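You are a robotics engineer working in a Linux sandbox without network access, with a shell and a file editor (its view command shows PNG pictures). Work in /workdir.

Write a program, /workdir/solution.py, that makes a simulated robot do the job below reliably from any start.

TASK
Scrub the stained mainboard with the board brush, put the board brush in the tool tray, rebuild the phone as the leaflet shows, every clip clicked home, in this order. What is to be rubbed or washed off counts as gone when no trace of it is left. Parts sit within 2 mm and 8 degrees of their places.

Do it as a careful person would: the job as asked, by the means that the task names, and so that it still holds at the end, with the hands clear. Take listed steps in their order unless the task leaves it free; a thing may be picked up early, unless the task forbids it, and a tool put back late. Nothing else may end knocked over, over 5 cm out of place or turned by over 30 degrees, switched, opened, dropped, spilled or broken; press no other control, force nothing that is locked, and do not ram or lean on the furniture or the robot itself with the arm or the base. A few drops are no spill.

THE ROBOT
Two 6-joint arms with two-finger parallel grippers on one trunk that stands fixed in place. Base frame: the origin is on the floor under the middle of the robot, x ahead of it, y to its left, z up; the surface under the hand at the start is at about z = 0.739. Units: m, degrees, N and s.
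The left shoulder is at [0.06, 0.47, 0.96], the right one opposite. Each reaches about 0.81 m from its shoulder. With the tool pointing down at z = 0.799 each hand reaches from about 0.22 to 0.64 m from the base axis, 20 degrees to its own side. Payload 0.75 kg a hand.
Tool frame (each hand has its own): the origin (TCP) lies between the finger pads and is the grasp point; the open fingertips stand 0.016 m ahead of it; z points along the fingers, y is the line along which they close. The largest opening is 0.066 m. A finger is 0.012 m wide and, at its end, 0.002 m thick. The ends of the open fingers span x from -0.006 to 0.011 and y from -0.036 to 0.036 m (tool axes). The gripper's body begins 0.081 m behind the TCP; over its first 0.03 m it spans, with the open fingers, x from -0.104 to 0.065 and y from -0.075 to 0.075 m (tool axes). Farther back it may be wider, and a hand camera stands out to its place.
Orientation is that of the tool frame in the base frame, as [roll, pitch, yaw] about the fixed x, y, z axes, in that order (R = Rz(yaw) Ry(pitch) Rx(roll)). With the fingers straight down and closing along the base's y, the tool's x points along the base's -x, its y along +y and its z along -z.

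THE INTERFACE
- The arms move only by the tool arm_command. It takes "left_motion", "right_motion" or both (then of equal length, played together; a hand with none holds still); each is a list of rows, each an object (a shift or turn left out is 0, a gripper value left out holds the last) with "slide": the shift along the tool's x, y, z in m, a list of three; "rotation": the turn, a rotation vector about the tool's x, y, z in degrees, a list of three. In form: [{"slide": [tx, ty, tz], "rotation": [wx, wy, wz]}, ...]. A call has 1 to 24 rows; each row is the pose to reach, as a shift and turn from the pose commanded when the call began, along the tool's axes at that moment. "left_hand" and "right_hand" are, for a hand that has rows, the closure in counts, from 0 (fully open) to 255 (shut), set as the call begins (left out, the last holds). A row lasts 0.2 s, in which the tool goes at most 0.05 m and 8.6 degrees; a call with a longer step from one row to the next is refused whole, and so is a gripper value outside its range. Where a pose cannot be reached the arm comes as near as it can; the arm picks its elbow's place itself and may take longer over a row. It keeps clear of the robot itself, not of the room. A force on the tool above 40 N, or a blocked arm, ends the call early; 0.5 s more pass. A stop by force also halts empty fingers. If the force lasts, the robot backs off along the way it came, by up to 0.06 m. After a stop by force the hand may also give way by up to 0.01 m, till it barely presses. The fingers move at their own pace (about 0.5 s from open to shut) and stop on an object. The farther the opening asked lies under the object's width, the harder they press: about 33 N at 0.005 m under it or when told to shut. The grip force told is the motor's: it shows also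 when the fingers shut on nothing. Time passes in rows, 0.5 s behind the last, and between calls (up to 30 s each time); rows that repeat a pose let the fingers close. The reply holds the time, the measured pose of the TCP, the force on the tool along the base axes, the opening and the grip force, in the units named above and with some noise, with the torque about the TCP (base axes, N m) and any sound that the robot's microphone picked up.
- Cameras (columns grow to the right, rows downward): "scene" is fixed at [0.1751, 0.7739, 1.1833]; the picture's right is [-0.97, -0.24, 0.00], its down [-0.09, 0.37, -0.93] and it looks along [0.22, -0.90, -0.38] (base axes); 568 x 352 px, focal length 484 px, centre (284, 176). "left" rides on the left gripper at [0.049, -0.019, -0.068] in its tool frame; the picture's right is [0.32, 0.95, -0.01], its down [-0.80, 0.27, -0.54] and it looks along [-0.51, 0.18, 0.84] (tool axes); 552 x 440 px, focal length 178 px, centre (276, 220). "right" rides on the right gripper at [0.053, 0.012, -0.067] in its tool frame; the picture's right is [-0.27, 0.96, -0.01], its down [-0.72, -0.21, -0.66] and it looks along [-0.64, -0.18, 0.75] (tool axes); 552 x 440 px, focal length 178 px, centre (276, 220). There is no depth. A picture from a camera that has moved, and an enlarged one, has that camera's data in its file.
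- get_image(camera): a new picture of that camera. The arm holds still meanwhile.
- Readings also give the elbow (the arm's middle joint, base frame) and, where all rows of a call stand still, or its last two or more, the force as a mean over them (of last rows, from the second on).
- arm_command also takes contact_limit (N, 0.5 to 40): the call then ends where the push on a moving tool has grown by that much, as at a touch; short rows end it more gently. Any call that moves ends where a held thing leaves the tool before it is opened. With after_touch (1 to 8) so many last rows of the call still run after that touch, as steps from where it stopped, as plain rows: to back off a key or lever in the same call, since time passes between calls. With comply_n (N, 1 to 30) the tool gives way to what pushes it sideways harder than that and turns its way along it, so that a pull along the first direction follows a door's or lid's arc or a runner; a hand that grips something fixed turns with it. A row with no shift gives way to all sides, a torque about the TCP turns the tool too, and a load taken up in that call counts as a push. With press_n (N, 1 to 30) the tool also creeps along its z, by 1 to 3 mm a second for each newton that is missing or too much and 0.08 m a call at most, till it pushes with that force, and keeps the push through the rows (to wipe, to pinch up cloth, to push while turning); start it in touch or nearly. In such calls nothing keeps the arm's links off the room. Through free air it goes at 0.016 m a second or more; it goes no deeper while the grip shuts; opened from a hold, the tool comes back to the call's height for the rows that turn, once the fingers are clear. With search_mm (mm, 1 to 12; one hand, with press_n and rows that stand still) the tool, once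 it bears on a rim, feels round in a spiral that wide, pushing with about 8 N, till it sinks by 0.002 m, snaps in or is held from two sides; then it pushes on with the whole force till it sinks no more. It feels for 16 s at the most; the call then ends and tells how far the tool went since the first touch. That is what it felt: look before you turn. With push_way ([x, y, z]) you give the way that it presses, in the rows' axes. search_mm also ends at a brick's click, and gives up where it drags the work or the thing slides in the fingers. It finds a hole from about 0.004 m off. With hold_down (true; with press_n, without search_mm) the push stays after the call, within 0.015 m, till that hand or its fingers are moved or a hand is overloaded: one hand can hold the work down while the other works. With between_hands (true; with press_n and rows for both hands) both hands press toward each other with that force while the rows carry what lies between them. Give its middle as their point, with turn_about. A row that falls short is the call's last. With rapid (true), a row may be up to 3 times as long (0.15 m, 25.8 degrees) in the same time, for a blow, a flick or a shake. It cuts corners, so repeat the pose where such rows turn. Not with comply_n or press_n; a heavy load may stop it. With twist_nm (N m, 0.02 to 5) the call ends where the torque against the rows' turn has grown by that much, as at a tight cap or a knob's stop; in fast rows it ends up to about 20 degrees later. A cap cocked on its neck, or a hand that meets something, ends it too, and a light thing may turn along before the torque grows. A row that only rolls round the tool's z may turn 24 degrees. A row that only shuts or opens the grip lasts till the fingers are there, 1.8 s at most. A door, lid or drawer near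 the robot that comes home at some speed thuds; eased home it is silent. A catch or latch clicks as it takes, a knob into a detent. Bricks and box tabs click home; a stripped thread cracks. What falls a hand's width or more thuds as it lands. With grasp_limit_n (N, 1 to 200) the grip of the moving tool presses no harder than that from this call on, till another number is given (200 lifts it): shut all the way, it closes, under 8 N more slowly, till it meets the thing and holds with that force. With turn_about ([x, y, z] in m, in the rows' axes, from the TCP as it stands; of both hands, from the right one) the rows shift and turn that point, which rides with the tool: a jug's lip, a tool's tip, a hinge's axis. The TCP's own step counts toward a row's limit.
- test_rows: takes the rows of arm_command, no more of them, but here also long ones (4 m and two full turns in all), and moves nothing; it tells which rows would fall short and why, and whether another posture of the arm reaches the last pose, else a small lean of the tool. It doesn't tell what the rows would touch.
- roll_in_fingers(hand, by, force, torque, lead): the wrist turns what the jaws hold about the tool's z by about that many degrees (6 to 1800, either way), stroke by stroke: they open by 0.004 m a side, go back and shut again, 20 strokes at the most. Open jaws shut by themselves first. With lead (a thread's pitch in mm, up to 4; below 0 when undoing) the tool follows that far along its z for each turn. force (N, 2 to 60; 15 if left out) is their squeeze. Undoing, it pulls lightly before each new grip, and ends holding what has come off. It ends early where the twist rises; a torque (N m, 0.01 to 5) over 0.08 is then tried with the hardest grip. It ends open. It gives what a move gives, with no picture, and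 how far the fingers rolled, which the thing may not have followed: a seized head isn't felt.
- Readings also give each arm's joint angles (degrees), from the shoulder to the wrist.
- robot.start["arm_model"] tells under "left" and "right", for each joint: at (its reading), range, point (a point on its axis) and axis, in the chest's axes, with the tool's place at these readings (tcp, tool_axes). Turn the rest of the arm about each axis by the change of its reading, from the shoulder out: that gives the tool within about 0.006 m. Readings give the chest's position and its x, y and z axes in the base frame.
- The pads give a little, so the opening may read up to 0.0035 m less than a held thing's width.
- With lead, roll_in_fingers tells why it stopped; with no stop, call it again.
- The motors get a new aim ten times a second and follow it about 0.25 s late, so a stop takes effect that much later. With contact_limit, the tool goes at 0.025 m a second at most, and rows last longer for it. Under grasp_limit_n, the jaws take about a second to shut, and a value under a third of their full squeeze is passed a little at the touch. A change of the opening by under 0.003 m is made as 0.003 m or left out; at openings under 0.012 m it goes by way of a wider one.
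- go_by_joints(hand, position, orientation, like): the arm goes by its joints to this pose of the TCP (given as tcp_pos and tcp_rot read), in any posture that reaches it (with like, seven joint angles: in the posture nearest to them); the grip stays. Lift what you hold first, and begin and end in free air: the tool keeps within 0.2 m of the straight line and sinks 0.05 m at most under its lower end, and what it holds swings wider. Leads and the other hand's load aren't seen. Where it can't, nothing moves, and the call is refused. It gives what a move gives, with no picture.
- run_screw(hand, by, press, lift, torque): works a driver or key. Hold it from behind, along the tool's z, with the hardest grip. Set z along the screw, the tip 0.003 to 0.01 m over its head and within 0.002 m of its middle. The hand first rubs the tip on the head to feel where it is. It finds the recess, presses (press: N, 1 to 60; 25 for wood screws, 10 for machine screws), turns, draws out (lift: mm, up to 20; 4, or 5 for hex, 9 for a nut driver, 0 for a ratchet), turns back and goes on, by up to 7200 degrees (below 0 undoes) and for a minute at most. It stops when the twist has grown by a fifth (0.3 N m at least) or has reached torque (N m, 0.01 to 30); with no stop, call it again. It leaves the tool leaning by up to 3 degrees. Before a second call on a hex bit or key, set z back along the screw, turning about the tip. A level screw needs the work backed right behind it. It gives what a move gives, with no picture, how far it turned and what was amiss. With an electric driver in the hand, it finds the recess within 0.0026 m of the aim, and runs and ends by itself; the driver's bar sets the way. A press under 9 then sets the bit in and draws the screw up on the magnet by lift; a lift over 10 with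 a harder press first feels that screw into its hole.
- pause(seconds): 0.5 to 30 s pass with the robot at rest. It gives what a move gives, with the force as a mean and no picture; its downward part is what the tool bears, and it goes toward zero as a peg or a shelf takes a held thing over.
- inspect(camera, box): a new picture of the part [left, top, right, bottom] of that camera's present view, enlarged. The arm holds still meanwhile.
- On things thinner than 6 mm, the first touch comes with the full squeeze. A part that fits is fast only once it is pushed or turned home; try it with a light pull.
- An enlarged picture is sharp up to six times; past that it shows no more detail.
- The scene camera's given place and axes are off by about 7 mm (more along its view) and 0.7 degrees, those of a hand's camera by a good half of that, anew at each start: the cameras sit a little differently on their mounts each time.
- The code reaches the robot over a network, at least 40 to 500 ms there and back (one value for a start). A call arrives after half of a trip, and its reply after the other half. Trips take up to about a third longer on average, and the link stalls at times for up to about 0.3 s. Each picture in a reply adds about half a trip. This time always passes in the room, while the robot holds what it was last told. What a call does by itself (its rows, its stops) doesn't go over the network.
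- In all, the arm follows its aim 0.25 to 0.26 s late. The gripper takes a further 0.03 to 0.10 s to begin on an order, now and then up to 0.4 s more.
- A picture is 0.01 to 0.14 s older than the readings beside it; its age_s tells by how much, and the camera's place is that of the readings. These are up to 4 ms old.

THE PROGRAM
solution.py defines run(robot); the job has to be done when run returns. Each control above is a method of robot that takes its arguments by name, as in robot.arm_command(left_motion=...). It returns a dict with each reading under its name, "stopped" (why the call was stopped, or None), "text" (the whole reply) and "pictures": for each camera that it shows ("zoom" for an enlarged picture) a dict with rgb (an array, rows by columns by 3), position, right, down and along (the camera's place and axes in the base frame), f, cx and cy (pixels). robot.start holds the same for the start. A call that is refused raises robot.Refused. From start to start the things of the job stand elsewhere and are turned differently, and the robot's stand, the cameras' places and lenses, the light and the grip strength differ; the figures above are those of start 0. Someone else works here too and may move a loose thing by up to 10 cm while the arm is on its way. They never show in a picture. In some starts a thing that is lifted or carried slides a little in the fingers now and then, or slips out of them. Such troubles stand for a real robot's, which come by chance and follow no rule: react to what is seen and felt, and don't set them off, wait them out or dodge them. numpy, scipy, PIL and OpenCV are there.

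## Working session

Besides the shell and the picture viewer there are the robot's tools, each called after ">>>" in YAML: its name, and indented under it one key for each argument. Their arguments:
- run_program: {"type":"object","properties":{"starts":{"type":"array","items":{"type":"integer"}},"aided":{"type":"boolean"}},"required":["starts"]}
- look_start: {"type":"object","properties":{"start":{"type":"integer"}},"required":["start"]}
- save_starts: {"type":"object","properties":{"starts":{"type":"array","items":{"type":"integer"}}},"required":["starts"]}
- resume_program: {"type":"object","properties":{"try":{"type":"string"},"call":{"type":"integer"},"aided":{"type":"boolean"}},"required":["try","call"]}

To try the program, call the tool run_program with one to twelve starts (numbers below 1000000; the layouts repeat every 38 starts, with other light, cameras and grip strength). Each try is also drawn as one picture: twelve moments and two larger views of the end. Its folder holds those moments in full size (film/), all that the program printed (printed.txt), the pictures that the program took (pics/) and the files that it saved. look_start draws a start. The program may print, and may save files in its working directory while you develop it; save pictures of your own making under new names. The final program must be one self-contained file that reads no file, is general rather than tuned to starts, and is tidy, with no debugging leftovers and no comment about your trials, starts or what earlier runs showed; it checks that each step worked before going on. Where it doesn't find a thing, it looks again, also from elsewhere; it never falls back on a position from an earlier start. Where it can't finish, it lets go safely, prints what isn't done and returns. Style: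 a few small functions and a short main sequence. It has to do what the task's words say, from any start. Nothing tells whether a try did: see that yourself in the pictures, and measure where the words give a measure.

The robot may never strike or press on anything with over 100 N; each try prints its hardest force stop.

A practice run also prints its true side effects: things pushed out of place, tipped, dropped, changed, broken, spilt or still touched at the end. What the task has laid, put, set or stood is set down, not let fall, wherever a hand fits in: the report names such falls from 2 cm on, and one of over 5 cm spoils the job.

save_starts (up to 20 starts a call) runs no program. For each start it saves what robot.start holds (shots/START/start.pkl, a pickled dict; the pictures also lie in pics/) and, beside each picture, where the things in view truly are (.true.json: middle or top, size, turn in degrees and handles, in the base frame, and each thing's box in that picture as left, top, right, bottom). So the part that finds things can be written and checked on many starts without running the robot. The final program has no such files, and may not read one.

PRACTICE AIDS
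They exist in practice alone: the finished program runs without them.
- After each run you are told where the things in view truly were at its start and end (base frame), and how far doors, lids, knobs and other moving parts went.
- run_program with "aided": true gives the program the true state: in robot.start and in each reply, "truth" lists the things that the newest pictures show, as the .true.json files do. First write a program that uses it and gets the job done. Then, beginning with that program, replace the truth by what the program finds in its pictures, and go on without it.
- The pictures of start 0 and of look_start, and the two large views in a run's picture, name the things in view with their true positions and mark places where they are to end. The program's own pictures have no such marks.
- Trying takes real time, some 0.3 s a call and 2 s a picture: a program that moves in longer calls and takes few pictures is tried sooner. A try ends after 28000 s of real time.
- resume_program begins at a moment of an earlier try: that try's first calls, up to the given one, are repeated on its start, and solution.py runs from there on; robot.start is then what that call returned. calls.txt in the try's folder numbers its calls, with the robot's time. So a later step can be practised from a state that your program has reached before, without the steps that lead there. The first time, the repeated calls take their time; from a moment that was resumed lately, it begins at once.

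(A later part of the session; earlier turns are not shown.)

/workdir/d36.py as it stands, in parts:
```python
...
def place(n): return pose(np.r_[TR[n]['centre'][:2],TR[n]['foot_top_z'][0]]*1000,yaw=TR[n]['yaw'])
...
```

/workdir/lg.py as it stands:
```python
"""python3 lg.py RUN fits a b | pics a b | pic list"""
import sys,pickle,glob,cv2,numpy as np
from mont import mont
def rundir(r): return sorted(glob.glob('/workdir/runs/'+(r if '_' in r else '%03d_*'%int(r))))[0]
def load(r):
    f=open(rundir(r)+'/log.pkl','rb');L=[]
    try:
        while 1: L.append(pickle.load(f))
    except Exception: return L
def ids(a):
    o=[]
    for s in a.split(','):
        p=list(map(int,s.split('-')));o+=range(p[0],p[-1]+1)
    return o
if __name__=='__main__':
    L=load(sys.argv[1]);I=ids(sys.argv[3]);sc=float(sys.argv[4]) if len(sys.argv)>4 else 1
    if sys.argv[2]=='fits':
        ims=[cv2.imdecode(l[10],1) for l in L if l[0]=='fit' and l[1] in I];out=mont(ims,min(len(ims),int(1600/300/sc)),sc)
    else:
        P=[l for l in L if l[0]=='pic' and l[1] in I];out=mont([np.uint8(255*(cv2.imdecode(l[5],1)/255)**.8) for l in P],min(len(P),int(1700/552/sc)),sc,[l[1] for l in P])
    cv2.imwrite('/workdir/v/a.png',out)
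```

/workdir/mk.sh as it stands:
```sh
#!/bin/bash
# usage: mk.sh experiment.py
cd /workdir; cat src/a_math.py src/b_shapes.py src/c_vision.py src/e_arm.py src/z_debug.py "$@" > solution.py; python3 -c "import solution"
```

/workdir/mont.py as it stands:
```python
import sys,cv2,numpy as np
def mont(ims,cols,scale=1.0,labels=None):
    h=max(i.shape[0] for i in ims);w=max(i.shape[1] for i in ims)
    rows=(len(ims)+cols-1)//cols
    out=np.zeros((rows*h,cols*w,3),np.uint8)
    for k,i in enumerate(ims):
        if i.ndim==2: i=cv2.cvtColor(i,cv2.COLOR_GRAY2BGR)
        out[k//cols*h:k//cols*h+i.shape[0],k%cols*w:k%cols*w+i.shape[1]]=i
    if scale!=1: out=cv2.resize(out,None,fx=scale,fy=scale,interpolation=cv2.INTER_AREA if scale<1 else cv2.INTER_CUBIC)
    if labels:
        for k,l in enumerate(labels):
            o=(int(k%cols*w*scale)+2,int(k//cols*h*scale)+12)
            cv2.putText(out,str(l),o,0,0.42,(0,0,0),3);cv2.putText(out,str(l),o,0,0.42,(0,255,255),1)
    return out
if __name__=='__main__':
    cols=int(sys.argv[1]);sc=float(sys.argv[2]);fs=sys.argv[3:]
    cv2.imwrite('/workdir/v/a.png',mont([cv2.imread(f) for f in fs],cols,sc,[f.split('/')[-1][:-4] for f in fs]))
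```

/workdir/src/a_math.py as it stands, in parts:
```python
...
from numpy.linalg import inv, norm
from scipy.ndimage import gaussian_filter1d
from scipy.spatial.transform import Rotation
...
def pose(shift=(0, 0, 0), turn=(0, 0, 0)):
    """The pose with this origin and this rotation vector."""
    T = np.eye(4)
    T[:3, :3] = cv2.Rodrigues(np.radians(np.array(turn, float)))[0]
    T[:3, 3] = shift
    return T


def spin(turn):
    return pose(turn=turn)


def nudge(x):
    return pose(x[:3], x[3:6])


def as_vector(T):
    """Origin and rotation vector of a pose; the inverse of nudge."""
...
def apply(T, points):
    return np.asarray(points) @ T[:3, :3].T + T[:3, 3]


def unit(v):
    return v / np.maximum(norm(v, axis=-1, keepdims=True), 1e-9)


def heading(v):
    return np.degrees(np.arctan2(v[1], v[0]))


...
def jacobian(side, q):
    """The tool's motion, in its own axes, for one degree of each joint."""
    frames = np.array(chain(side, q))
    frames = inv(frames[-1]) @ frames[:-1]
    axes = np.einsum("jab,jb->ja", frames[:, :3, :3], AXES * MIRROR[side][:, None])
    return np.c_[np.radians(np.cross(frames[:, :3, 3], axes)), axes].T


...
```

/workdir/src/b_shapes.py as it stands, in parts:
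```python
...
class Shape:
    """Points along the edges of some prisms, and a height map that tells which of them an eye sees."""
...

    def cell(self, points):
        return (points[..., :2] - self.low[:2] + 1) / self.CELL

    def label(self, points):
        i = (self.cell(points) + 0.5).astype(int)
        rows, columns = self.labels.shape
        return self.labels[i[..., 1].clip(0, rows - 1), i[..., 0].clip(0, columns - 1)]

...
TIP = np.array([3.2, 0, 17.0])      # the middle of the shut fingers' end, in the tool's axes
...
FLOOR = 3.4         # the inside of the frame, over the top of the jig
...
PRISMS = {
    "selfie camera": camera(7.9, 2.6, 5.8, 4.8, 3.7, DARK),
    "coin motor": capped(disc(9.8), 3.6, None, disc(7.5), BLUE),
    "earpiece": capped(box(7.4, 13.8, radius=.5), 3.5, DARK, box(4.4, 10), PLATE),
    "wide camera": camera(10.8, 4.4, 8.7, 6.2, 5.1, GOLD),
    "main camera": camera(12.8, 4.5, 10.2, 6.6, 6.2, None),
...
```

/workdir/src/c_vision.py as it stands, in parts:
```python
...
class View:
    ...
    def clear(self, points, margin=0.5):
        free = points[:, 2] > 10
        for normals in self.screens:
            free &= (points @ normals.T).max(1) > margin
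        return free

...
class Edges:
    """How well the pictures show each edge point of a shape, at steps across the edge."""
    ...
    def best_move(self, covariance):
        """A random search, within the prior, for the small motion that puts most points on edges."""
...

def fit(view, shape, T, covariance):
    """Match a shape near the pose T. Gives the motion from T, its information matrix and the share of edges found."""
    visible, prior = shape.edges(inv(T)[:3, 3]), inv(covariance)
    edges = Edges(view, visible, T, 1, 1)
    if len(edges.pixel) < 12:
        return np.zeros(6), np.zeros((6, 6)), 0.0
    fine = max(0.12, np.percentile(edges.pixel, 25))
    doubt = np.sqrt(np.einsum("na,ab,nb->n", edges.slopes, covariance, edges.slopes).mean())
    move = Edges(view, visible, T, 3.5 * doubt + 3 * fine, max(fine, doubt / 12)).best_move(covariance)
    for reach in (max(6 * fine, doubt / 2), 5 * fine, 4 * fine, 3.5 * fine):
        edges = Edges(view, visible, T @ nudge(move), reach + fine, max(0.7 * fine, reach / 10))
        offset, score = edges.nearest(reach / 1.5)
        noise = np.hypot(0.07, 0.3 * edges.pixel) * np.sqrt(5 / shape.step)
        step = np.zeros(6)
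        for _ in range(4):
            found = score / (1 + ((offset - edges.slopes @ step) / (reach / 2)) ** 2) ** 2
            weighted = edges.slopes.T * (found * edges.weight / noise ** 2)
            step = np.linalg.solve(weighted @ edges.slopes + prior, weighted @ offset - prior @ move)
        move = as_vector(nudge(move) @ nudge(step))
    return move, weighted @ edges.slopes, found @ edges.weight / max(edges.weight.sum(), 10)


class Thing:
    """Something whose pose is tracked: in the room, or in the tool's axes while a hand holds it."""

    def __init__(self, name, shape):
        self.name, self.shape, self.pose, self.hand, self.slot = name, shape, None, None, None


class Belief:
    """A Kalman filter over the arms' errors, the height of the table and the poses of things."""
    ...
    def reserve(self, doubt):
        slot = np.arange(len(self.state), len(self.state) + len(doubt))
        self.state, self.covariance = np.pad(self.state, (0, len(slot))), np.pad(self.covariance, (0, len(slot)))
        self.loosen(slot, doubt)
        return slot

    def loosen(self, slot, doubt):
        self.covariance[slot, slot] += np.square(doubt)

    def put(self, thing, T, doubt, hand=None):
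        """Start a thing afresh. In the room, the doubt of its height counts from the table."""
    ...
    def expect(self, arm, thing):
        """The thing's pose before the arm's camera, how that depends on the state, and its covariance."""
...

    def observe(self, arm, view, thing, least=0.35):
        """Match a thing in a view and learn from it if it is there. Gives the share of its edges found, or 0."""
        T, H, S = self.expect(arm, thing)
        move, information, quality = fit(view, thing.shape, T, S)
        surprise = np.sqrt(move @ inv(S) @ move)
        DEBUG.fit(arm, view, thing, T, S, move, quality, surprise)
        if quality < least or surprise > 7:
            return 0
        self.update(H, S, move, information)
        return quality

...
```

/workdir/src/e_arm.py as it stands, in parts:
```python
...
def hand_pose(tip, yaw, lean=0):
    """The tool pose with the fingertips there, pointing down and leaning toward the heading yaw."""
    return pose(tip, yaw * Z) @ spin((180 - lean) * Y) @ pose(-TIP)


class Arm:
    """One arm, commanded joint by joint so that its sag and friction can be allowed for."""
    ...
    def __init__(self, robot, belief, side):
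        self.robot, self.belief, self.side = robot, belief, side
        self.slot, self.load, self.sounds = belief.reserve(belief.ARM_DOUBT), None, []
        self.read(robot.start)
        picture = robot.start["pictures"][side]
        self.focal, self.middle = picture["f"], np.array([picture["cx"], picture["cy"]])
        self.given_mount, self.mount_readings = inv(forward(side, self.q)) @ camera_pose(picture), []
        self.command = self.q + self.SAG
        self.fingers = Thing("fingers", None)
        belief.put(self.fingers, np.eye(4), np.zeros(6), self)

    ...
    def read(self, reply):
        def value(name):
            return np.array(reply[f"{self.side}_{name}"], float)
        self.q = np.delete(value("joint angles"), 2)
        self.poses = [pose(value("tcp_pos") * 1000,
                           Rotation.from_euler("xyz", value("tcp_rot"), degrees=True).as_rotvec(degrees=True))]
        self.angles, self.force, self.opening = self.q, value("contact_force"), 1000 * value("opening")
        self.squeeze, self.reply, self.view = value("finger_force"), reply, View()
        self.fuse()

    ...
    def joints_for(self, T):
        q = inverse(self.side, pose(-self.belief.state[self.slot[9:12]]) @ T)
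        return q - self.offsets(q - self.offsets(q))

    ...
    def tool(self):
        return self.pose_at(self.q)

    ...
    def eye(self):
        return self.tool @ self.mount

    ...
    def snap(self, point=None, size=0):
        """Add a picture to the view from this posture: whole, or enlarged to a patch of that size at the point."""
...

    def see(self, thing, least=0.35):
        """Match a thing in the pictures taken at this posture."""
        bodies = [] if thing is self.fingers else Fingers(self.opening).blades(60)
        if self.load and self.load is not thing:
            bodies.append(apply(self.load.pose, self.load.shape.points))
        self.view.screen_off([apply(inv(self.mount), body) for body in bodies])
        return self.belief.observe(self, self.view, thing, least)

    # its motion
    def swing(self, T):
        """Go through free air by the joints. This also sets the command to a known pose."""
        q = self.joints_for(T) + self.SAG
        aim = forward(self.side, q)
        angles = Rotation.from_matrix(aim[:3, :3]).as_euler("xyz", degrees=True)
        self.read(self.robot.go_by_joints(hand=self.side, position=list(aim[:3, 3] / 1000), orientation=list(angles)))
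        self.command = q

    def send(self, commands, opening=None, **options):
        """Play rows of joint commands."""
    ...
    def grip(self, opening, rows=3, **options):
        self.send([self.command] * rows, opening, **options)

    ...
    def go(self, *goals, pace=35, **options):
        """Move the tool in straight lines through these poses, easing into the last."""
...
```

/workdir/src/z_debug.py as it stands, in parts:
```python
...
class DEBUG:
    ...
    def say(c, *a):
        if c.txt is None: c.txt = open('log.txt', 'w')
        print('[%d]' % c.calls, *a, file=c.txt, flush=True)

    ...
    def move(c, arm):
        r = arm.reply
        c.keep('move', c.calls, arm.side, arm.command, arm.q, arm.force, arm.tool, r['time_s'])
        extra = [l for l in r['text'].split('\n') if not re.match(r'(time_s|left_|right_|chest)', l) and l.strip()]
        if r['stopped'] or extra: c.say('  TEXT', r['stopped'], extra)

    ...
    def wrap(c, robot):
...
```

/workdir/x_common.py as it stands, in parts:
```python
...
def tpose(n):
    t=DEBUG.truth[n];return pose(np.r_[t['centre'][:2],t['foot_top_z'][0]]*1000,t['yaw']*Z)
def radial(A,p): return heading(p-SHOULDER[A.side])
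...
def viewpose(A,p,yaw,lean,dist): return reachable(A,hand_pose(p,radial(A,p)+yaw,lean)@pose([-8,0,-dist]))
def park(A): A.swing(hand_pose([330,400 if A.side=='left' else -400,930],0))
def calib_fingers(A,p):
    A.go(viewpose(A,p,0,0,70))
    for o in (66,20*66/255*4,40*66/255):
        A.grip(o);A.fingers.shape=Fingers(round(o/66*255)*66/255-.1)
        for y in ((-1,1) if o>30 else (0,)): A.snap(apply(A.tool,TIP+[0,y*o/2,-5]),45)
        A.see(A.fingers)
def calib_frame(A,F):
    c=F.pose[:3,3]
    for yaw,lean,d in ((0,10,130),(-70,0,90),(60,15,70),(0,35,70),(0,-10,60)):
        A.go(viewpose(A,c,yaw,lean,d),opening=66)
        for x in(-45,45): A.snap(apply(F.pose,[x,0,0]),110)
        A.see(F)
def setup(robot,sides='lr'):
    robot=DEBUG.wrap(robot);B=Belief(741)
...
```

>>> run_program:
  starts: [36]
  aided: true

```text
start 36: the program ran to its end; ended at 192 s after 245 calls; force stops 0; side effects: none; picture: runs/013_start36/film.png
truly, at the start (base frame, m): board brush middle [0.294, 0.141, 0.752], turned -71.0 degrees; stained mainboard middle [0.403, 0.383, 0.759], turned -81.0 degrees; tool tray top [0.35, -0.09, 0.748], turned -78.0 degrees; charging board middle [0.458, 0.316, 0.759], turned -66.0 degrees; flat battery middle [0.532, -0.136, 0.759], turned 81.0 degrees; wide camera middle [0.373, 0.448, 0.757], turned 52.0 degrees; loudspeaker middle [0.395, 0.308, 0.759], turned -56.0 degrees; link ribbon middle [0.453, -0.137, 0.758], turned 93.0 degrees; board shield middle [0.494, -0.242, 0.758], turned 88.0 degrees; fingerprint sensor middle [0.401, 0.251, 0.758], turned -81.0 degrees; back cover middle [0.614, -0.186, 0.761], turned 83.0 degrees; camera bezel middle [0.551, -0.243, 0.758], turned 85.0 degrees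; tool tray middle [0.35, -0.09, 0.755], turned -78.0 degrees; phone frame middle [0.474, 0.069, 0.769], turned -105.0 degrees; phone jig middle [0.474, 0.069, 0.757], turned -105.0 degrees; small parts tray middle [0.456, 0.341, 0.752], turned -81.0 degrees
truly, at the end (base frame, m): board brush middle [0.294, 0.141, 0.752], turned -71.0 degrees; stained mainboard middle [0.403, 0.383, 0.759], turned -81.0 degrees; tool tray top [0.35, -0.09, 0.748], turned -78.0 degrees; earpiece middle [0.538, 0.273, 0.759], turned -81.0 degrees; coin motor middle [0.481, 0.267, 0.759], turned 92.0 degrees; charging board middle [0.458, 0.316, 0.759], turned -66.0 degrees; flat battery middle [0.532, -0.136, 0.759], turned 81.0 degrees; wide camera middle [0.373, 0.448, 0.757], turned 52.0 degrees; loudspeaker middle [0.395, 0.308, 0.759], turned -56.0 degrees; link ribbon middle [0.453, -0.137, 0.758], turned 93.0 degrees; board shield middle [0.494, -0.242, 0.758], turned 88.0 degrees; fingerprint sensor middle [0.401, 0.251, 0.758], turned -81.0 degrees; back cover middle [0.614, -0.186, 0.761], turned 83.0 degrees; camera bezel middle [0.551, -0.243, 0.758], turned 85.0 degrees; phone frame middle [0.474, 0.069, 0.769], turned -105.0 degrees; phone jig middle [0.474, 0.069, 0.757], turned -105.0 degrees
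-0.1 ]
0 9 tip [9.15 3.21 0.58] seen [-23.96  23.89  -5.17] 0.05 F [-8.1  8.4  5.5] d [ 0.04  1.07  0.25 -0.    0.3  -0.1 ]
0 12 tip [9.14 3.22 0.57] seen [-23.68  23.54  -4.02] 0.05 F [-9.4 10.   8.1] d [ 0.04  1.26  0.87  0.   -0.03 -0.1 ]
0 16 tip [9.14 3.39 0.52] seen [-23.56  23.37  -3.74] 0.05 F [ 8.6 -8.  13. ] d [ 0.05  1.81  1.06 -0.01  0.1  -0.1 ]
0 20 tip [9.1  3.4  0.45] seen [-23.93  23.63  -4.91] 0.05 F [-3.2  2.5 17.2] d [ 0.05  2.36  1.27 -0.01  0.18 -0.1 ]
0 25 tip [9.07 3.54 0.35] seen [-24.36  24.02  -6.13] 0.05 F [11.  -9.9 22.1] d [ 0.06  3.03  1.55 -0.01  0.29 -0.1 ]
0 15 tip [9.12 3.33 0.52] seen [-24.02  23.74  -5.3 ] 0.05 F [ 1.9 -2.3 11. ] d [ 0.05  1.63  1.1  -0.02 -0.   -0.1 ]
0 5 tip [9.08 3.15 0.61] seen [-24.1   23.75  -5.19] 0.05 F [-5.9  5.6  4. ] d [ 0.04  0.36  0.38 -0.01 -0.08 -0.1 ]
0 0 tip [9.99 5.05 6.9 ] seen [-21.82  25.4    3.93] 0.06 F [-13.3  13.1   1.4] d [ 0.02 -0.27  1.22  0.09 -1.07 -0.11]
30 -3 tip [11.57  5.95 10.33] seen [-17.71  20.   -12.14] 0.07 F [-1.3 -0.4  0. ] d [ 0.03 -0.04 -0.16 -0.52 -0.23  0.48]
30 0 tip [11.06  6.06 10.2 ] seen [-17.71  18.74 -11.48] 0.07 F [0.7 0.4 0.5] d [ 0.04  0.33  0.08 -0.21  0.2   0.48]
30 2 tip [10.76  4.31  9.1 ] seen [-17.84  11.24  -9.13] 0.06 F [ 1.  -3.2  2.9] d [ 0.03  0.57  0.26 -0.6   0.02  0.8 ]
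30 4 tip [8.94 2.11 5.8 ] seen [-21.81   6.57 -10.11] 0.07 F [-1.  -0.1  3.6] d [ 0.03  0.61  0.41 -0.22 -0.28  0.18]
30 6 tip [8.99 2.24 5.69] seen [-22.16   6.91 -10.82] 0.06 F [ 0.2 -2.6  6.4] d [ 0.07  0.85  0.55 -0.5   0.13  0.38]
30 9 tip [8.87 2.08 5.62] seen [-23.04   4.01  -8.53] 0.07 F [-2.7  3.6  7.4] d [-0.01  1.22  0.82  0.09  0.51 -0.12]
30 12 tip [8.79 1.84 5.55] seen [-22.54   4.81  -9.54] 0.07 F [ 0.2 -0.4  9.3] d [-0.01  1.6   1.09  0.08  0.87 -0.12]
30 16 tip [8.71 1.8  5.51] seen [-22.8    5.18 -10.01] 0.07 F [ 5.6 -6.5 11.8] d [ 0.04  2.11  1.41 -0.22  1.48 -0.03]
30 20 tip [8.2  1.36 5.36] seen [-24.19   6.38 -11.29] 0.07 F [ 3.4 -2.3 15.6] d [ 0.02  2.63  1.75  0.06  1.89 -0.23]
30 25 tip [8.06 1.17 5.22] seen [-24.24   6.13 -11.07] 0.07 F [ 6.9 -7.2 18.6] d [ 0.    3.25  2.19  0.18  2.57 -0.34]
30 15 tip [7.97 1.11 5.47] seen [-23.31   7.52 -12.  ] 0.07 F [ 3.1 -2.6 13.4] d [-0.04  2.03  1.36  0.47  0.94 -0.52]
30 5 tip [8.46 1.65 5.75] seen [-21.98   4.67  -9.68] 0.07 F [ 0.2 -0.7  5.8] d [ 0.07  0.78  0.47 -0.33 -0.31  0.08]
30 0 tip [10.34  4.71  7.68] seen [-17.88   9.5   -9.06] 0.07 F [ 3.  -3.7  0. ] d [ 0.05  0.15  0.05 -0.29 -0.01 -0.09]
```

```bash
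cd /workdir; head -42 runs/013_start36/printed.txt; grep -v TEXT runs/013_start36/log.txt | head -30; grep TEXT runs/013_start36/log.txt | cut -d' ' -f3- | sort | uniq -c | head; python3 lg.py 13 fits 1-8
```

```text
time_s: 27.6
left_tcp_pos: [0.4637, 0.0812, 0.8382]
left_tcp_rot: [-179.9, -9.9, 135.7]
left_contact_force: [-14.1, 14.0, 0.6]
left_moment: [-0.02, -0.14, -0.08]
left_opening: 0.066
left_finger_force: 0.0
left_joint angles: [43.9, 63.4, 0.0, 27.7, 0.0, 98.8, -0.4]
left_elbow: [0.2721, 0.2651, 1.0409]
right_tcp_pos: [0.3349, -0.3985, 0.9497]
right_tcp_rot: [179.9, 0.6, -179.9]
right_contact_force: [7.2, 2.2, 1.8]
right_moment: [-0.01, 0.07, -0.09]
right_opening: 0.066
right_finger_force: 0.1
right_joint angles: [14.6, -10.2, 0.0, 123.0, 0.0, 66.6, 14.5]
right_elbow: [0.0649, -0.4689, 1.2661]
left joints allow a turn about the tool's z of: [170.0, -170.0]
chest position: [-0.0, -0.0001, 0.96]
chest axes: [[1.0, 0.0, 0.0], [0.0, 1.0, 0.0], [0.0, 0.0, 1.0]]
3 1 [ 0.   -0.   -0.    0.2   0.2   0.2   0.2   0.2   0.2   0.41  0.41  0.41  0.41] others [0.02 0.01 0.04 0.41 0.16 0.02]
3 -1 [ 0.    0.   -0.   -0.   -0.   -0.   -0.51 -0.51 -0.51 -0.51 -0.51 -0.51 -0.51] others [0.02 0.03 0.2  0.51 0.3  0.02]
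4 1 [0.08 0.08 0.08 0.01 0.01 0.01 0.41 0.41 0.41 0.35 0.35 0.66 0.66] others [0.02 0.02 0.09 0.1  0.66 0.01]
4 -1 [-0.01 -0.01 -0.01 -0.01 -0.01 -0.01 -0.08 -0.08 -0.08 -0.08 -0.06  0.08  0.08] others [0.01 0.06 0.56 0.   0.08 0.  ]
0 1 [ 0.    0.    0.    0.    0.    0.    0.   -0.   -0.03 -0.02 -0.   -0.    0.03  0.13  0.13  0.13  0.18] others [0.18 0.02 0.61 0.01 0.62 0.04]
0 -1 [-0.02 -0.02 -0.02 -0.02 -0.01 -0.01 -0.01 -0.01  0.01 -0.03 -0.05 -0.05 -0.05 -0.06 -0.09 -0.09 -0.13] others [0.13 0.05 0.41 0.07 0.38 0.02]
2 1 [-0.11 -0.13 -0.2   0.21  0.21  0.21  0.67  0.68  0.38 -0.1  -0.12 -0.13  0.52  0.52  1.18] others [0.02 0.11 1.18 0.01 0.75 0.01]
2 -1 [ 0.   -1.04 -1.04 -1.51 -1.51 -0.19 -0.19 -0.19 -0.19 -0.45 -0.45 -0.53 -1.24 -0.83 -0.9 ] others [0.02 0.34 1.51 0.01 0.78 0.01]
1 1 [0.02 0.06 0.06 0.07 0.07 0.08 0.09 0.1  0.07 0.06 0.09 0.09 0.09 0.11 0.11 0.21 0.24] others [0.02 0.24 2.02 0.19 1.57 0.02]
1 -1 [-0.   -0.01 -0.04 -0.05 -0.05 -0.05 -0.   -0.02 -0.03 -0.03 -0.03 -0.02 -0.05 -0.05 -0.05 -0.04 -0.05] others [0.02 0.05 0.87 0.1  0.92 0.01]
solution.py:381: RuntimeWarning: Mean of empty slice.
  typical = np.sqrt((slopes ** 2).sum(1).mean())
numpy/_core/_methods.py:144: RuntimeWarning: invalid value encountered in scalar divide
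  ret = ret.dtype.type(ret / rcount)
solution.py:387: RuntimeWarning: Mean of empty slice.
  merit = score[np.arange(len(some)), k].mean(1) - 0.002 * (tries ** 2).sum(1)
numpy/_core/_methods.py:136: RuntimeWarning: invalid value encountered in divide
  ret = um.true_divide(
0 -3 tip [10.28  4.5   1.77] seen [-22.1   24.92  -5.1 ] 0.04 F [ 13.9 -13.8  -2.7] d [-0.   -0.67  0.04  0.01  0.07 -0.09]
0 0 tip [9.15 3.   1.99] seen [-23.13  23.36  -4.45] 0.04 F [-10.2  10.7   0.2] d [-0.01 -0.27  0.27  0.09 -0.44 -0.1 ]
0 2 tip [9.85 4.08 0.75] seen [-21.18  22.61   1.06] 0.04 F [ 8.9 -8.9 -0.2] d [-0.02 -0.04  0.21  0.09  0.18 -0.1 ]
0 4 tip [9.14 2.51 0.88] seen [-24.46  23.58  -5.89] 0.06 F [-5.5  5.2  2.4] d [ 0.01  0.22  0.39 -0.02 -0.3  -0.11]
[7]   fit 1 pic 3 l fingers held q 0.94 s 1.5 [-0.27 -0.34  2.63 -0.16  0.17  0.29] sd [3.23 2.58 3.45 0.3  0.3  0.3 ]
[9]   fit 2 pic 4 l fingers held q 0.50 s 1.9 [ 0.01 -0.12  0.05 -0.25  0.08 -0.13] sd [0.05 0.09 0.11 0.22 0.22 0.13]
[11]   fit 3 pic 5 l fingers held q 0.73 s 1.3 [-0.02  0.02 -0.03  0.05 -0.04  0.03] sd [0.05 0.06 0.1  0.17 0.19 0.1 ]
[14]   fit 4 pic 7 l phone frame  q 0.11 s 6.9 [ 9.29 25.52 30.86 -0.22 -2.67  0.49] sd [17.52 20.09 19.53  3.32  2.78  2.19]
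[17]   fit 5 pic 9 l phone frame  q 0.12 s 11.8 [ -7.15 -36.87  16.68   2.28   6.53   0.63] sd [16.09 17.55 18.44  3.31  2.8   2.18]
[20]   fit 6 pic 11 l phone frame  q 0.19 s 11.3 [ 4.19  2.91  5.23  3.26 -9.29 -2.6 ] sd [15.77 16.82 18.93  3.12  2.91  2.3 ]
[23]   fit 7 pic 13 l phone frame  q 0.11 s 11.4 [ 8.31 13.8  14.62 -0.95 -2.55 -4.91] sd [11.89 17.36 21.56  3.28  2.61  2.46]
[26]   fit 8 pic 15 l phone frame  q 0.26 s 5.8 [ 1.65  4.53 -0.99 -2.32 -0.16  1.08] sd [14.53 15.75 18.18  3.33  2.8   2.15]
[26] cal [ 0.    0.    0.    0.    0.    0.    0.    0.    0.    0.    0.    0.    0.71  1.48 -2.14 -0.12 -0.19 -0.4 ] 744.0 [ 474.   69.  764.    0.    0. -105.]
      1  TEXT None ["left joints allow a turn about the tool's z of: [100.0, -240.0]"]
    199  TEXT None ["left joints allow a turn about the tool's z of: [170.0, -170.0]"]
      1  TEXT None ["left joints allow a turn about the tool's z of: [170.0, -180.0]"]
      1  TEXT None ["left joints allow a turn about the tool's z of: [240.0, -100.0]"]
```

View /workdir/v/a.png

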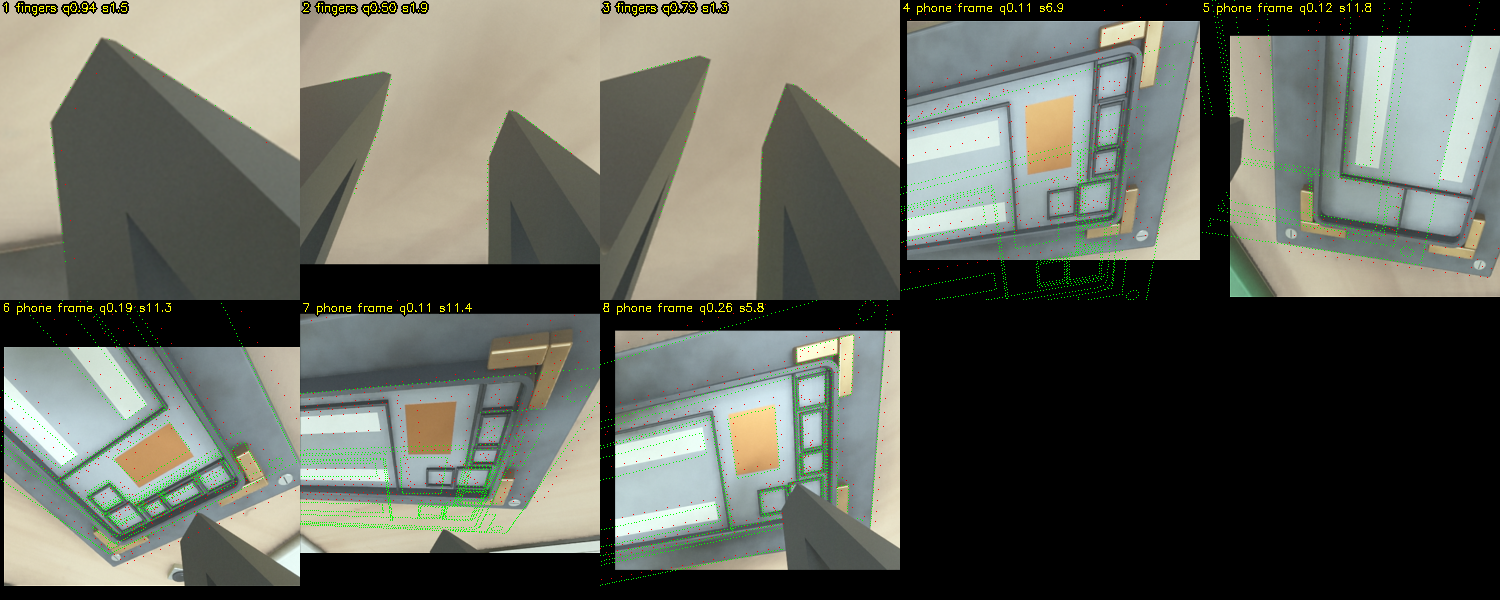

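```bash
cd /workdir && sed -i "s/(time_s|left_|right_|chest)/(time_s|left_|right_|chest|left joints allow|right joints allow)/" src/z_debug.py && cat > x2.py <<'E'
def run(robot):
    robot=DEBUG.wrap(robot);B=Belief(741)
    A=Arm(robot,B,'left');R=Arm(robot,B,'right');park(R)
    T=hand_pose([60+540*.8,470-540*.6,830],-36.87);A.swing(T);u=np.array([.8,-.6,0])
    A.send([A.q+A.SAG]*2);A.send([A.q+A.SAG]*2);say(A.q)
    def trial(name,rows,n=10,**k):
        A.send([A.q+A.SAG]*2);q0=A.q.copy();o=[]
        for i in range(n):
            s=(-1)**i
            robot.arm_command(left_motion=[{'slide':[s*v/1000 for v in r[:3]],'rotation':[s*v for v in r[3:]]} for r in rows],**k)
            A.read(robot.pause(seconds=.6));o.append([A.force@u,*(A.q-q0)[[2,4]]])
        o=np.array(o);say(name,'F',np.round(o[:,0],1),'j3',o[:,1],'j5',np.ptp(o[:,2]).round(2))
    z=[0]*6
    trial('zero',[z],4)
    for e in(.001,.02,.08,.3,.8): trial('y%g'%e,[[0,e,0,0,0,0]])
    for e in(.01,.08,.3,2): trial('roll%g'%e,[[0,0,0,0,0,e]])
    trial('y.3 x3',[[0,.3,0,0,0,0]]*3)
    trial('y.3 back',[[0,.3,0,0,0,0],z,z])
    trial('y.3 contact',[[0,.3,0,0,0,0]],contact_limit=30)
    trial('y.3 rapid',[[0,.3,0,0,0,0]],rapid=True)
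    trial('y.3 comply',[[0,.3,0,0,0,0]],comply_n=30)
E
./mk.sh x_common.py x2.py
```

```text
(no output)
```

>>> run_program:
  starts: [36]
  aided: true

```text
start 36: the program ran to its end; ended at 304 s after 307 calls; force stops 0; side effects: none; picture: runs/014_start36/film.png
truly, at the start (base frame, m): board brush middle [0.294, 0.141, 0.752], turned -71.0 degrees; stained mainboard middle [0.403, 0.383, 0.759], turned -81.0 degrees; tool tray top [0.35, -0.09, 0.748], turned -78.0 degrees; charging board middle [0.458, 0.316, 0.759], turned -66.0 degrees; flat battery middle [0.532, -0.136, 0.759], turned 81.0 degrees; wide camera middle [0.373, 0.448, 0.757], turned 52.0 degrees; loudspeaker middle [0.395, 0.308, 0.759], turned -56.0 degrees; link ribbon middle [0.453, -0.137, 0.758], turned 93.0 degrees; board shield middle [0.494, -0.242, 0.758], turned 88.0 degrees; fingerprint sensor middle [0.401, 0.251, 0.758], turned -81.0 degrees; back cover middle [0.614, -0.186, 0.761], turned 83.0 degrees; camera bezel middle [0.551, -0.243, 0.758], turned 85.0 degrees; tool tray middle [0.35, -0.09, 0.755], turned -78.0 degrees; phone frame middle [0.474, 0.069, 0.769], turned -105.0 degrees; phone jig middle [0.474, 0.069, 0.757], turned -105.0 degrees; small parts tray middle [0.456, 0.341, 0.752], turned -81.0 degrees
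truly, at the end (base frame, m): board brush middle [0.294, 0.141, 0.752], turned -71.0 degrees; stained mainboard middle [0.403, 0.383, 0.759], turned -81.0 degrees; tool tray top [0.35, -0.09, 0.748], turned -78.0 degrees; charging board middle [0.458, 0.316, 0.759], turned -66.0 degrees; flat battery middle [0.532, -0.136, 0.759], turned 81.0 degrees; wide camera middle [0.373, 0.448, 0.757], turned 52.0 degrees; loudspeaker middle [0.395, 0.308, 0.759], turned -56.0 degrees; link ribbon middle [0.453, -0.137, 0.758], turned 93.0 degrees; board shield middle [0.494, -0.242, 0.758], turned 88.0 degrees; fingerprint sensor middle [0.401, 0.251, 0.758], turned -81.0 degrees; back cover middle [0.614, -0.186, 0.761], turned 83.0 degrees; camera bezel middle [0.551, -0.243, 0.758], turned 85.0 degrees; phone frame middle [0.474, 0.069, 0.769], turned -105.0 degrees; phone jig middle [0.474, 0.069, 0.757], turned -105.0 degrees; small parts tray middle [0.456, 0.341, 0.752], turned -81.0 degrees; phone leaflet middle [0.74, 0.105, 0.877], turned -77.0 degrees
```

```bash
cd /workdir && cat runs/014*/log.txt
```

```text
[4] [36.66 44.82 60.74 -0.1  74.54  0.13]
[13] zero F [-2.7 -3.2 -2.1 -3.6] j3 [0. 0. 0. 0.] j5 0.0
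[34] y0.001 F [-2.6 -2.5 -2.9 -3.3 -3.1 -2.3 -3.  -3.3 -2.3 -2.7] j3 [0. 0. 0. 0. 0. 0. 0. 0. 0. 0.] j5 0.0
[55] y0.02 F [-3.  -3.7 -2.9 -3.  -3.1 -2.5 -2.4 -2.6 -2.4 -3.4] j3 [0. 0. 0. 0. 0. 0. 0. 0. 0. 0.] j5 0.0
[76] y0.08 F [ 5.8 -4.8 -4.1 -0.9 -1.2 -1.5  3.8  4.5  4.5  4. ] j3 [ 0.   -0.02 -0.02 -0.02 -0.02 -0.02 -0.02  0.01  0.01  0.01] j5 0.15
[97] y0.3 F [4.7 3.9 4.9 5.1 4.5 4.3 4.8 4.3 3.6 4.1] j3 [0. 0. 0. 0. 0. 0. 0. 0. 0. 0.] j5 0.0
[118] y0.8 F [-1.9 -4.5 -4.8 -0.6 -7.5 -0.3 -4.9 -5.7 -4.8 -0. ] j3 [-0.02 -0.03 -0.02  0.   -0.02 -0.02 -0.02 -0.02 -0.02 -0.02] j5 0.1
[139] roll0.01 F [ 0.1 -0.8 -0.5  1.3  0.5  1.8  1.   1.2  0.7  0.9] j3 [ 0.  0.  0. -0. -0. -0. -0. -0. -0. -0.] j5 0.1
[160] roll0.08 F [-3.  -3.3 -3.1  6.2  7.   1.4  1.3  1.   1.3  1.1] j3 [ 0.    0.    0.   -0.03 -0.03 -0.03 -0.03 -0.03 -0.03 -0.03] j5 0.12
[181] roll0.3 F [  8.9  -3.8  -4.   -3.9  -3.3  -3.3  -3.1  -3.2 -11.8 -10.6] j3 [ 0.1   0.09  0.09  0.09  0.09  0.09  0.09  0.09 -0.   -0.  ] j5 0.81
[202] roll2 F [ -8.8   5.6   1.    0.4   1.5  -7.4  -4.5  -8.9  -9.5 -10.4] j3 [0.07 0.06 0.05 0.06 0.05 0.08 0.09 0.09 0.1  0.08] j5 0.61
[223] y.3 x3 F [-3.5 -2.5 -5.  -4.2 -5.4 -4.8 -3.7 -3.5 -6.3 -6.1] j3 [0.   0.   0.   0.   0.   0.   0.02 0.02 0.02 0.02] j5 0.06
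[244] y.3 back F [0.7 0.6 1.5 0.5 8.4 8.6 3.9 2.8 2.9 3.6] j3 [ 0.01  0.01  0.01  0.01 -0.02 -0.03 -0.03 -0.03 -0.03 -0.03] j5 0.09
[265] y.3 contact F [ -5.1  -5.5 -10.   -3.3  -2.7  -2.1  -7.4  -7.4  -7.3  -7.2] j3 [ 0.   -0.    0.02  0.02  0.02  0.02  0.02  0.02  0.02  0.02] j5 0.05
[286] y.3 rapid F [-3.7 -2.  -3.4 -2.3 -1.5 -1.7 -1.8 -1.9 -3.9 -3.9] j3 [0. 0. 0. 0. 0. 0. 0. 0. 0. 0.] j5 0.0
[307] y.3 comply F [-7.9 -8.  -8.4 -8.8 -7.7 -8.8 -8.8 -8.6 -8.3 -8.2] j3 [-0. -0. -0. -0. -0. -0. -0. -0. -0. -0.] j5 0.0
```

```bash
cd /workdir && python3 - <<'E'
s=open('src/c_vision.py').read()
s=s.replace('''def fit(view, shape, T, covariance):
    """Match a shape near the pose T. Gives the motion from T, its information matrix and the share of edges found."""
    visible, prior = shape.edges(inv(T)[:3, 3]), inv(covariance)
    edges = Edges(view, visible, T, 1, 1)
    if len(edges.pixel) < 12:
        return np.zeros(6), np.zeros((6, 6)), 0.0
    fine = max(0.12, np.percentile(edges.pixel, 25))
    doubt = np.sqrt(np.einsum("na,ab,nb->n", edges.slopes, covariance, edges.slopes).mean())
    move = Edges(view, visible, T, 3.5 * doubt + 3 * fine, max(fine, doubt / 12)).best_move(covariance)
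''','''def fit(view, shape, T, covariance, hint=None):
    """Match a shape near the pose T, or near a hinted pose that tells its bearing and turn.

    Gives the motion from T, its information matrix and the share of the edges that were found.
    """
    prior, move = inv(covariance), np.zeros(6)
    if hint is not None:
        ray, told = unit(inv(T)[:3, :3] @ hint[:3, 3]), np.diag([0, 0, 0, 0, 0, 0.1])
        told[:3, :3] = (np.eye(3) - np.outer(ray, ray)) / shape.step ** 2
        covariance = inv(prior + told)
        move = covariance @ told @ as_vector(inv(T) @ hint)
    start = T @ nudge(move)
    visible = shape.edges(inv(start)[:3, 3])
    edges = Edges(view, visible, start, 1, 1)
    if len(edges.pixel) < 12:
        return move, np.zeros((6, 6)), 0.0
    fine = max(0.12, np.percentile(edges.pixel, 25))
    doubt = np.sqrt(np.einsum("na,ab,nb->n", edges.slopes, covariance, edges.slopes).mean())
    edges = Edges(view, visible, start, 3.5 * doubt + 3 * fine, max(fine, doubt / 12))
    move = as_vector(nudge(move) @ nudge(edges.best_move(covariance)))
''')
s=s.replace('''class Thing:''','''def top_view(view, plane, half, cell):
    """A square of a plane as seen from straight above, and where the pictures show it."""
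    steps = np.arange(-round(half / cell), round(half / cell)) * cell
    steps = (steps[:, None] + cell * np.array([.25, .75])).ravel()
    points = np.float32(plane[:3, 3] + steps[:, None] * plane[:3, 0] + steps[:, None, None] * plane[:3, 1])
    rays = points[..., :2] / np.maximum(points[..., 2:], 1)
    image, shown = np.ones(points.shape, np.float32), np.zeros(points.shape[:2], bool)
    for f, centre, picture in view.pictures[::-1]:
        pixels = np.float32(rays * f + centre)
        inside = ((pixels > 1) & (pixels < np.array(picture.shape[1::-1]) - 2)).all(2)
        layer = cv2.remap(picture, pixels, None, cv2.INTER_LINEAR)
        if (inside & shown).any():
            layer *= image[inside & shown].mean(0) / layer[inside & shown].mean(0)
        image[inside], shown = layer[inside], shown | inside
    shown &= view.clear(points.reshape(-1, 3), 2).reshape(shown.shape)
    image, shown = (cv2.resize(np.float32(a), None, fx=.5, fy=.5, interpolation=cv2.INTER_AREA) for a in (image, shown))
    return image, cv2.erode(shown, np.ones((5, 5))) > 0.9


def features(image):
    """Per pixel: the direction of the edge there, and its signed steps in brightness and in two colour differences."""
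    mix = np.float32([[.58, 1.4, -.8], [.58, 0, 1.6], [.58, -1.4, -.8]])
    tone = np.log(cv2.GaussianBlur(image, (0, 0), 0.6)) @ mix
    gx, gy = cv2.Sobel(tone, -1, 1, 0) / 4, cv2.Sobel(tone, -1, 0, 1) / 4
    scale = 1 / np.sqrt((gx ** 2 + gy ** 2).sum(2, keepdims=True) + 0.3 ** 2)
    gx, gy = gx * scale, gy * scale
    return np.dstack([(gx ** 2 - gy ** 2).sum(2), 2 * (gx * gy).sum(2), gx, gy])


class Survey:
    """Searches a square of a plane for shapes that lie flat in it."""

    def __init__(self, view, plane, half, cell):
        self.plane, self.cell = plane, cell
        self.image, self.shown = top_view(view, plane, half, cell)
        self.size = cv2.getOptimalDFTSize(len(self.image))
        seen = features(self.image) * self.shown[..., None]
        self.spectra = [self.spectrum(a) for a in (seen, (seen ** 2).sum(2), np.float32(self.shown))]

    def spectrum(self, a):
        return fft.rfft2(a, (self.size, self.size), axes=(0, 1))

    def find(self, shape, yaws, count=1):
        """The best places of a shape, as (likeness, pose before the camera)."""
        drawing = shape.drawing(self.cell, np.median(self.image[self.shown], 0) if self.shown.any() else 1)
        n, best, turn = len(drawing), -1, 0
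        span = len(self.image) - n + 1
        for yaw in yaws:
            turned = cv2.warpAffine(drawing, cv2.getRotationMatrix2D(((n - 1) / 2,) * 2, -float(yaw), 1), (n, n),
                                    borderMode=cv2.BORDER_REPLICATE)
            model, area = features(turned[..., :3]), cv2.dilate(turned[..., 3], np.ones((7, 7)))
            power = (model ** 2).sum(2)
            products = [a * self.spectrum(b).conj() for a, b in zip(self.spectra, (model, area, power))]
            common, seen, shown = (fft.irfft2(p, (self.size, self.size))[:span, :span]
                                   for p in (products[0].sum(2), *products[1:]))
            likeness = 2 * common / (seen + np.maximum(shown, 0.7 * power.sum()))
            best, turn = np.maximum(best, likeness), np.where(likeness > best, yaw, turn)
        places = []
        for _ in range(count):
            row, column = np.unravel_index(best.argmax(), best.shape)
            x, y = (np.array([column, row]) + (1 - span) / 2) * self.cell
            places.append((best[row, column], self.plane @ pose([x, y, -shape.face], turn[row, column] * Z)))
            best = np.where(np.hypot(*(np.indices(best.shape).T - [row, column]).T) < n / 4, -1, best)
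        return places


class Thing:''')
s=s.replace("def observe(self, arm, view, thing, least=0.35):","def observe(self, arm, view, thing, least=0.35, hint=None):").replace("fit(view, thing.shape, T, S)","fit(view, thing.shape, T, S, hint)")
open('src/c_vision.py','w').write(s)
s=open('src/a_math.py').read()
s=s.replace("from scipy.ndimage","from scipy import fft\nfrom scipy.ndimage")
open('src/a_math.py','w').write(s)
s=open('src/b_shapes.py').read()
s=s.replace('''
    def cell(self, points):''','''        self.face = np.median(self.tops[self.labels[::4, ::4][self.labels[::4, ::4] > 0]])
        self.radius = norm(self.points[:, :2], axis=1).max()

    def drawing(self, cell, background):
        """Its colours and its area from above, with its origin in the middle."""
        n = int(self.radius / cell) + 4
        steps = (np.arange(-4 * n, 4 * n) + 0.5) * cell / 4
        palette = np.c_[np.exp(self.colours), np.ones(len(self.colours))]
        palette[np.isnan(palette[:, 0]), :3] = 0.8 * background
        palette[0, :3], palette[0, 3] = background, 0
        fine = np.float32(palette)[self.label(np.stack(np.meshgrid(steps, steps), -1))]
        return cv2.resize(fine, (2 * n, 2 * n), interpolation=cv2.INTER_AREA)

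    def cell(self, points):''',1)
open('src/b_shapes.py','w').write(s)
s=open('src/e_arm.py').read()
s=s.replace('''    def see(self, thing, least=0.35):
        """Match a thing in the pictures taken at this posture."""
''','''    def see(self, thing, least=0.35, within=0, yaws=(-6, -3, 0, 3, 6)):
        """Match a thing in the pictures taken at this posture, after a search within so many mm of its place."""
''').replace('''        return self.belief.observe(self, self.view, thing, least)
''','''        hint, shape = None, thing.shape
        if within:
            plane = self.belief.expect(self, thing)[0] @ pose(shape.face * Z)
            hint = Survey(self.view, plane, shape.radius + 5 * shape.step + within, shape.step).find(shape, yaws)[0][1]
        return self.belief.observe(self, self.view, thing, least, hint)
''')
s=s.replace('''        self.q = np.delete(value("joint angles"), 2)
''','''        before, self.q = self.q, np.delete(value("joint angles"), 2)
        travel = min(1, norm((self.q - before) * [1, 1, .5, 1, .5, .3]) / 30)
        self.belief.loosen(self.slot, np.sqrt(travel) * self.belief.ARM_DRIFT)
''').replace("self.slot, self.load, self.sounds = belief.reserve(belief.ARM_DOUBT), None, []","self.slot, self.load, self.sounds, self.q = belief.reserve(belief.ARM_DOUBT), None, [], 0")
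open('src/e_arm.py','w').write(s)
s=open('x_common.py').read()
s=s.replace("        A.see(F)\n","        A.see(F,within=40)\n").replace("lim=66","lim=62").replace("(66,20*66/255*4,40*66/255)","(66,128*66/255,31*66/255)")
s+='''
SEAT={'selfie camera':(-67,6.5,FLOOR),'coin motor':(-67,-24,FLOOR),'earpiece':(-67,-8,FLOOR),'wide camera':(-48,22,FLOOR),'main camera':(-63.5,22,FLOOR),
'stained mainboard':(-29.7,0,FLOOR),'loudspeaker':(62.75,18.5,FLOOR),'charging board':(62.75,-14.5,FLOOR),'flat battery':(13.25,4.25,FLOOR),'link ribbon':(26.2,-28.4,FLOOR+2.6),
'board shield':(-42,0,FLOOR+2.9),'fingerprint sensor':(-35.7,0,FLOOR+4.1),'back cover':(0,0,8.8),'camera bezel':(-55.6,21.8,10.4)}
def settle(A,T,tol=(.4,.4,.5),rise=6,tries=8,point=TIP):
    bias=np.zeros(3);u=spin(radial(A,T[:3,3])*Z)[:3,:3];log=[]
    for i in range(tries):
        G=pose(bias)@T
        A.go(pose(rise*Z)@G,G,pace=3)
        e=apply(T,point)-apply(A.tool,point);log.append(u.T@e)
        if (abs(log[-1])<tol).all(): break
        bias+=e/(i+1.5)
    say('settle',*log)
def press(A,T,forces):
    q=A.joints_for(T)
    for f in forces:
        c=q+A.SAG+np.degrees(jacobian(A.side,q)[:3].T@(T[:3,:3].T@(-f*Z)))/A.STIFFNESS;A.send([(c+A.command)/2,c,c])
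        say('press',f,'tip',A.tip-apply(T,TIP),'F',A.force)
def grasp_pose(A,P,at,turns,lean):
    """closing axis = part's y turned by one of turns"""
    p=apply(P,at);rad=radial(A,p)
    yaw=min([heading(P[:,0])+t for t in turns],key=lambda y:abs(wrap(y-rad)))
    return hand_pose(p,yaw,lean)
def look(A,th,size=None,**k):
    P=A.tool@th.pose if th.hand else th.pose
    A.snap(apply(P,th.shape.face*Z),size or 2*th.shape.radius+15);return A.see(th,**k)
'''
open('x_common.py','w').write(s)
E
cat > x3.py <<'E'
def run(robot):
    robot,B,L,R,F=setup(robot,'l');A=L
    for n,w,turns,gz in (('selfie camera',8,(0,90,180,270),1.3),('coin motor',10,range(0,360,5),1.8),('earpiece',14,(0,90,180,270),1.8)):
        th=Thing(n,Shape(PRISMS[n]))
        if n not in DEBUG.truth: A.go(viewpose(A,tpose('charging board')[:3,3]+[60,0,0],0,0,150));A.snap()
        B.put(th,tpose(n),[1,1,.5,.05,.05,1.5])
        T=grasp_pose(A,th.pose,[0,0,gz],turns,0)
        A.go(pose(40*Z)@A.tool,pose(40*Z)@T,opening=w+9);look(A,th,within=6)
        T=grasp_pose(A,th.pose,[0,0,gz],turns,0)
        A.go(pose(10*Z)@T);look(A,th)
        T=grasp_pose(A,th.pose,[0,0,gz],turns,0);say(n,'height',th.pose[2,3]-B.table,A.joints_for(T))
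        settle(A,T,(1,.7,.4));look(A,th)
        H=inv(A.tool)@th.pose;say('before',as_vector(inv(H)@pose(TIP)@spin(180*Y)))
        A.grip(0,6,grasp_limit_n=15);say('opening',A.opening,A.squeeze,A.force)
        B.put(th,H,[.7,.7,.3,2,2,3],A);A.load=th;look(A,th)
        A.go(pose(30*Z)@A.tool);B.loosen(th.slot,[.3,.3,.2,2,2,1]);look(A,th);say('held',as_vector(inv(th.pose)@pose(TIP)@spin(180*Y)),A.opening)
        def goal():
            S=F.pose@pose(SEAT[n]);rad=radial(A,S[:3,3])
            G=min([S@spin(t*Z)@inv(th.pose) for t in (turns if n!='earpiece' else (0,180))],key=lambda G:abs(A.joints_for(G)[5]))
            G=hand_pose(apply(G,TIP),heading(G[:,1])-90);return pose(S[:3,3]-(G@th.pose)[:3,3])@G
        A.go(pose(30*Z)@goal());A.snap(apply(F.pose,SEAT[n]),90);A.see(F)
        A.go(pose(10*Z)@goal());A.snap(apply(F.pose,SEAT[n]),70);A.see(F);A.see(th)
        say(A.joints_for(goal()))
        settle(A,pose(3*Z)@goal(),(.3,.3,1),4,12,th.pose[:3,3]);A.snap(apply(F.pose,SEAT[n]),50);A.see(F);A.see(th)
        say('part',as_vector(inv(F.pose@pose(SEAT[n]))@A.tool@th.pose))
        press(A,goal(),(1,3))
        A.snap(apply(F.pose,SEAT[n]),50);A.see(F);B.loosen(th.slot,[.3,.3,.5,2,2,1]);A.see(th)
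        say('part',as_vector(inv(F.pose@pose(SEAT[n]))@A.tool@th.pose))
        A.send([A.q+A.SAG]);P=A.tool@th.pose;A.grip(A.opening+4,5);A.load=None;B.put(th,P,[.6,.6,.8,4,4,3])
        A.go(pose(25*Z)@A.tool,pace=8);A.grip(40);A.snap(apply(F.pose,SEAT[n]),60);A.see(F);A.see(th)
        say('placed',as_vector(inv(F.pose@pose(SEAT[n]))@th.pose),DEBUG.truth[n])
        T=hand_pose(apply(th.pose,th.shape.high*Z),heading(A.tool[:,1])-90)
        A.go(pose(10*Z)@T,opening=0);A.grip(0);A.go(pose(2*Z)@T,pace=3);press(A,T,(2,5,10,15,20,25,30,3))
        A.go(pose(25*Z)@A.tool,pace=8);A.grip(40);A.snap(apply(F.pose,SEAT[n]),60);A.see(F);B.loosen(th.slot,[.6,.6,.8,4,4,3]);A.see(th)
        say('pressed',as_vector(inv(F.pose@pose(SEAT[n]))@th.pose),DEBUG.truth[n])
E
./mk.sh x_common.py x3.py
```

```text
(no output)
```

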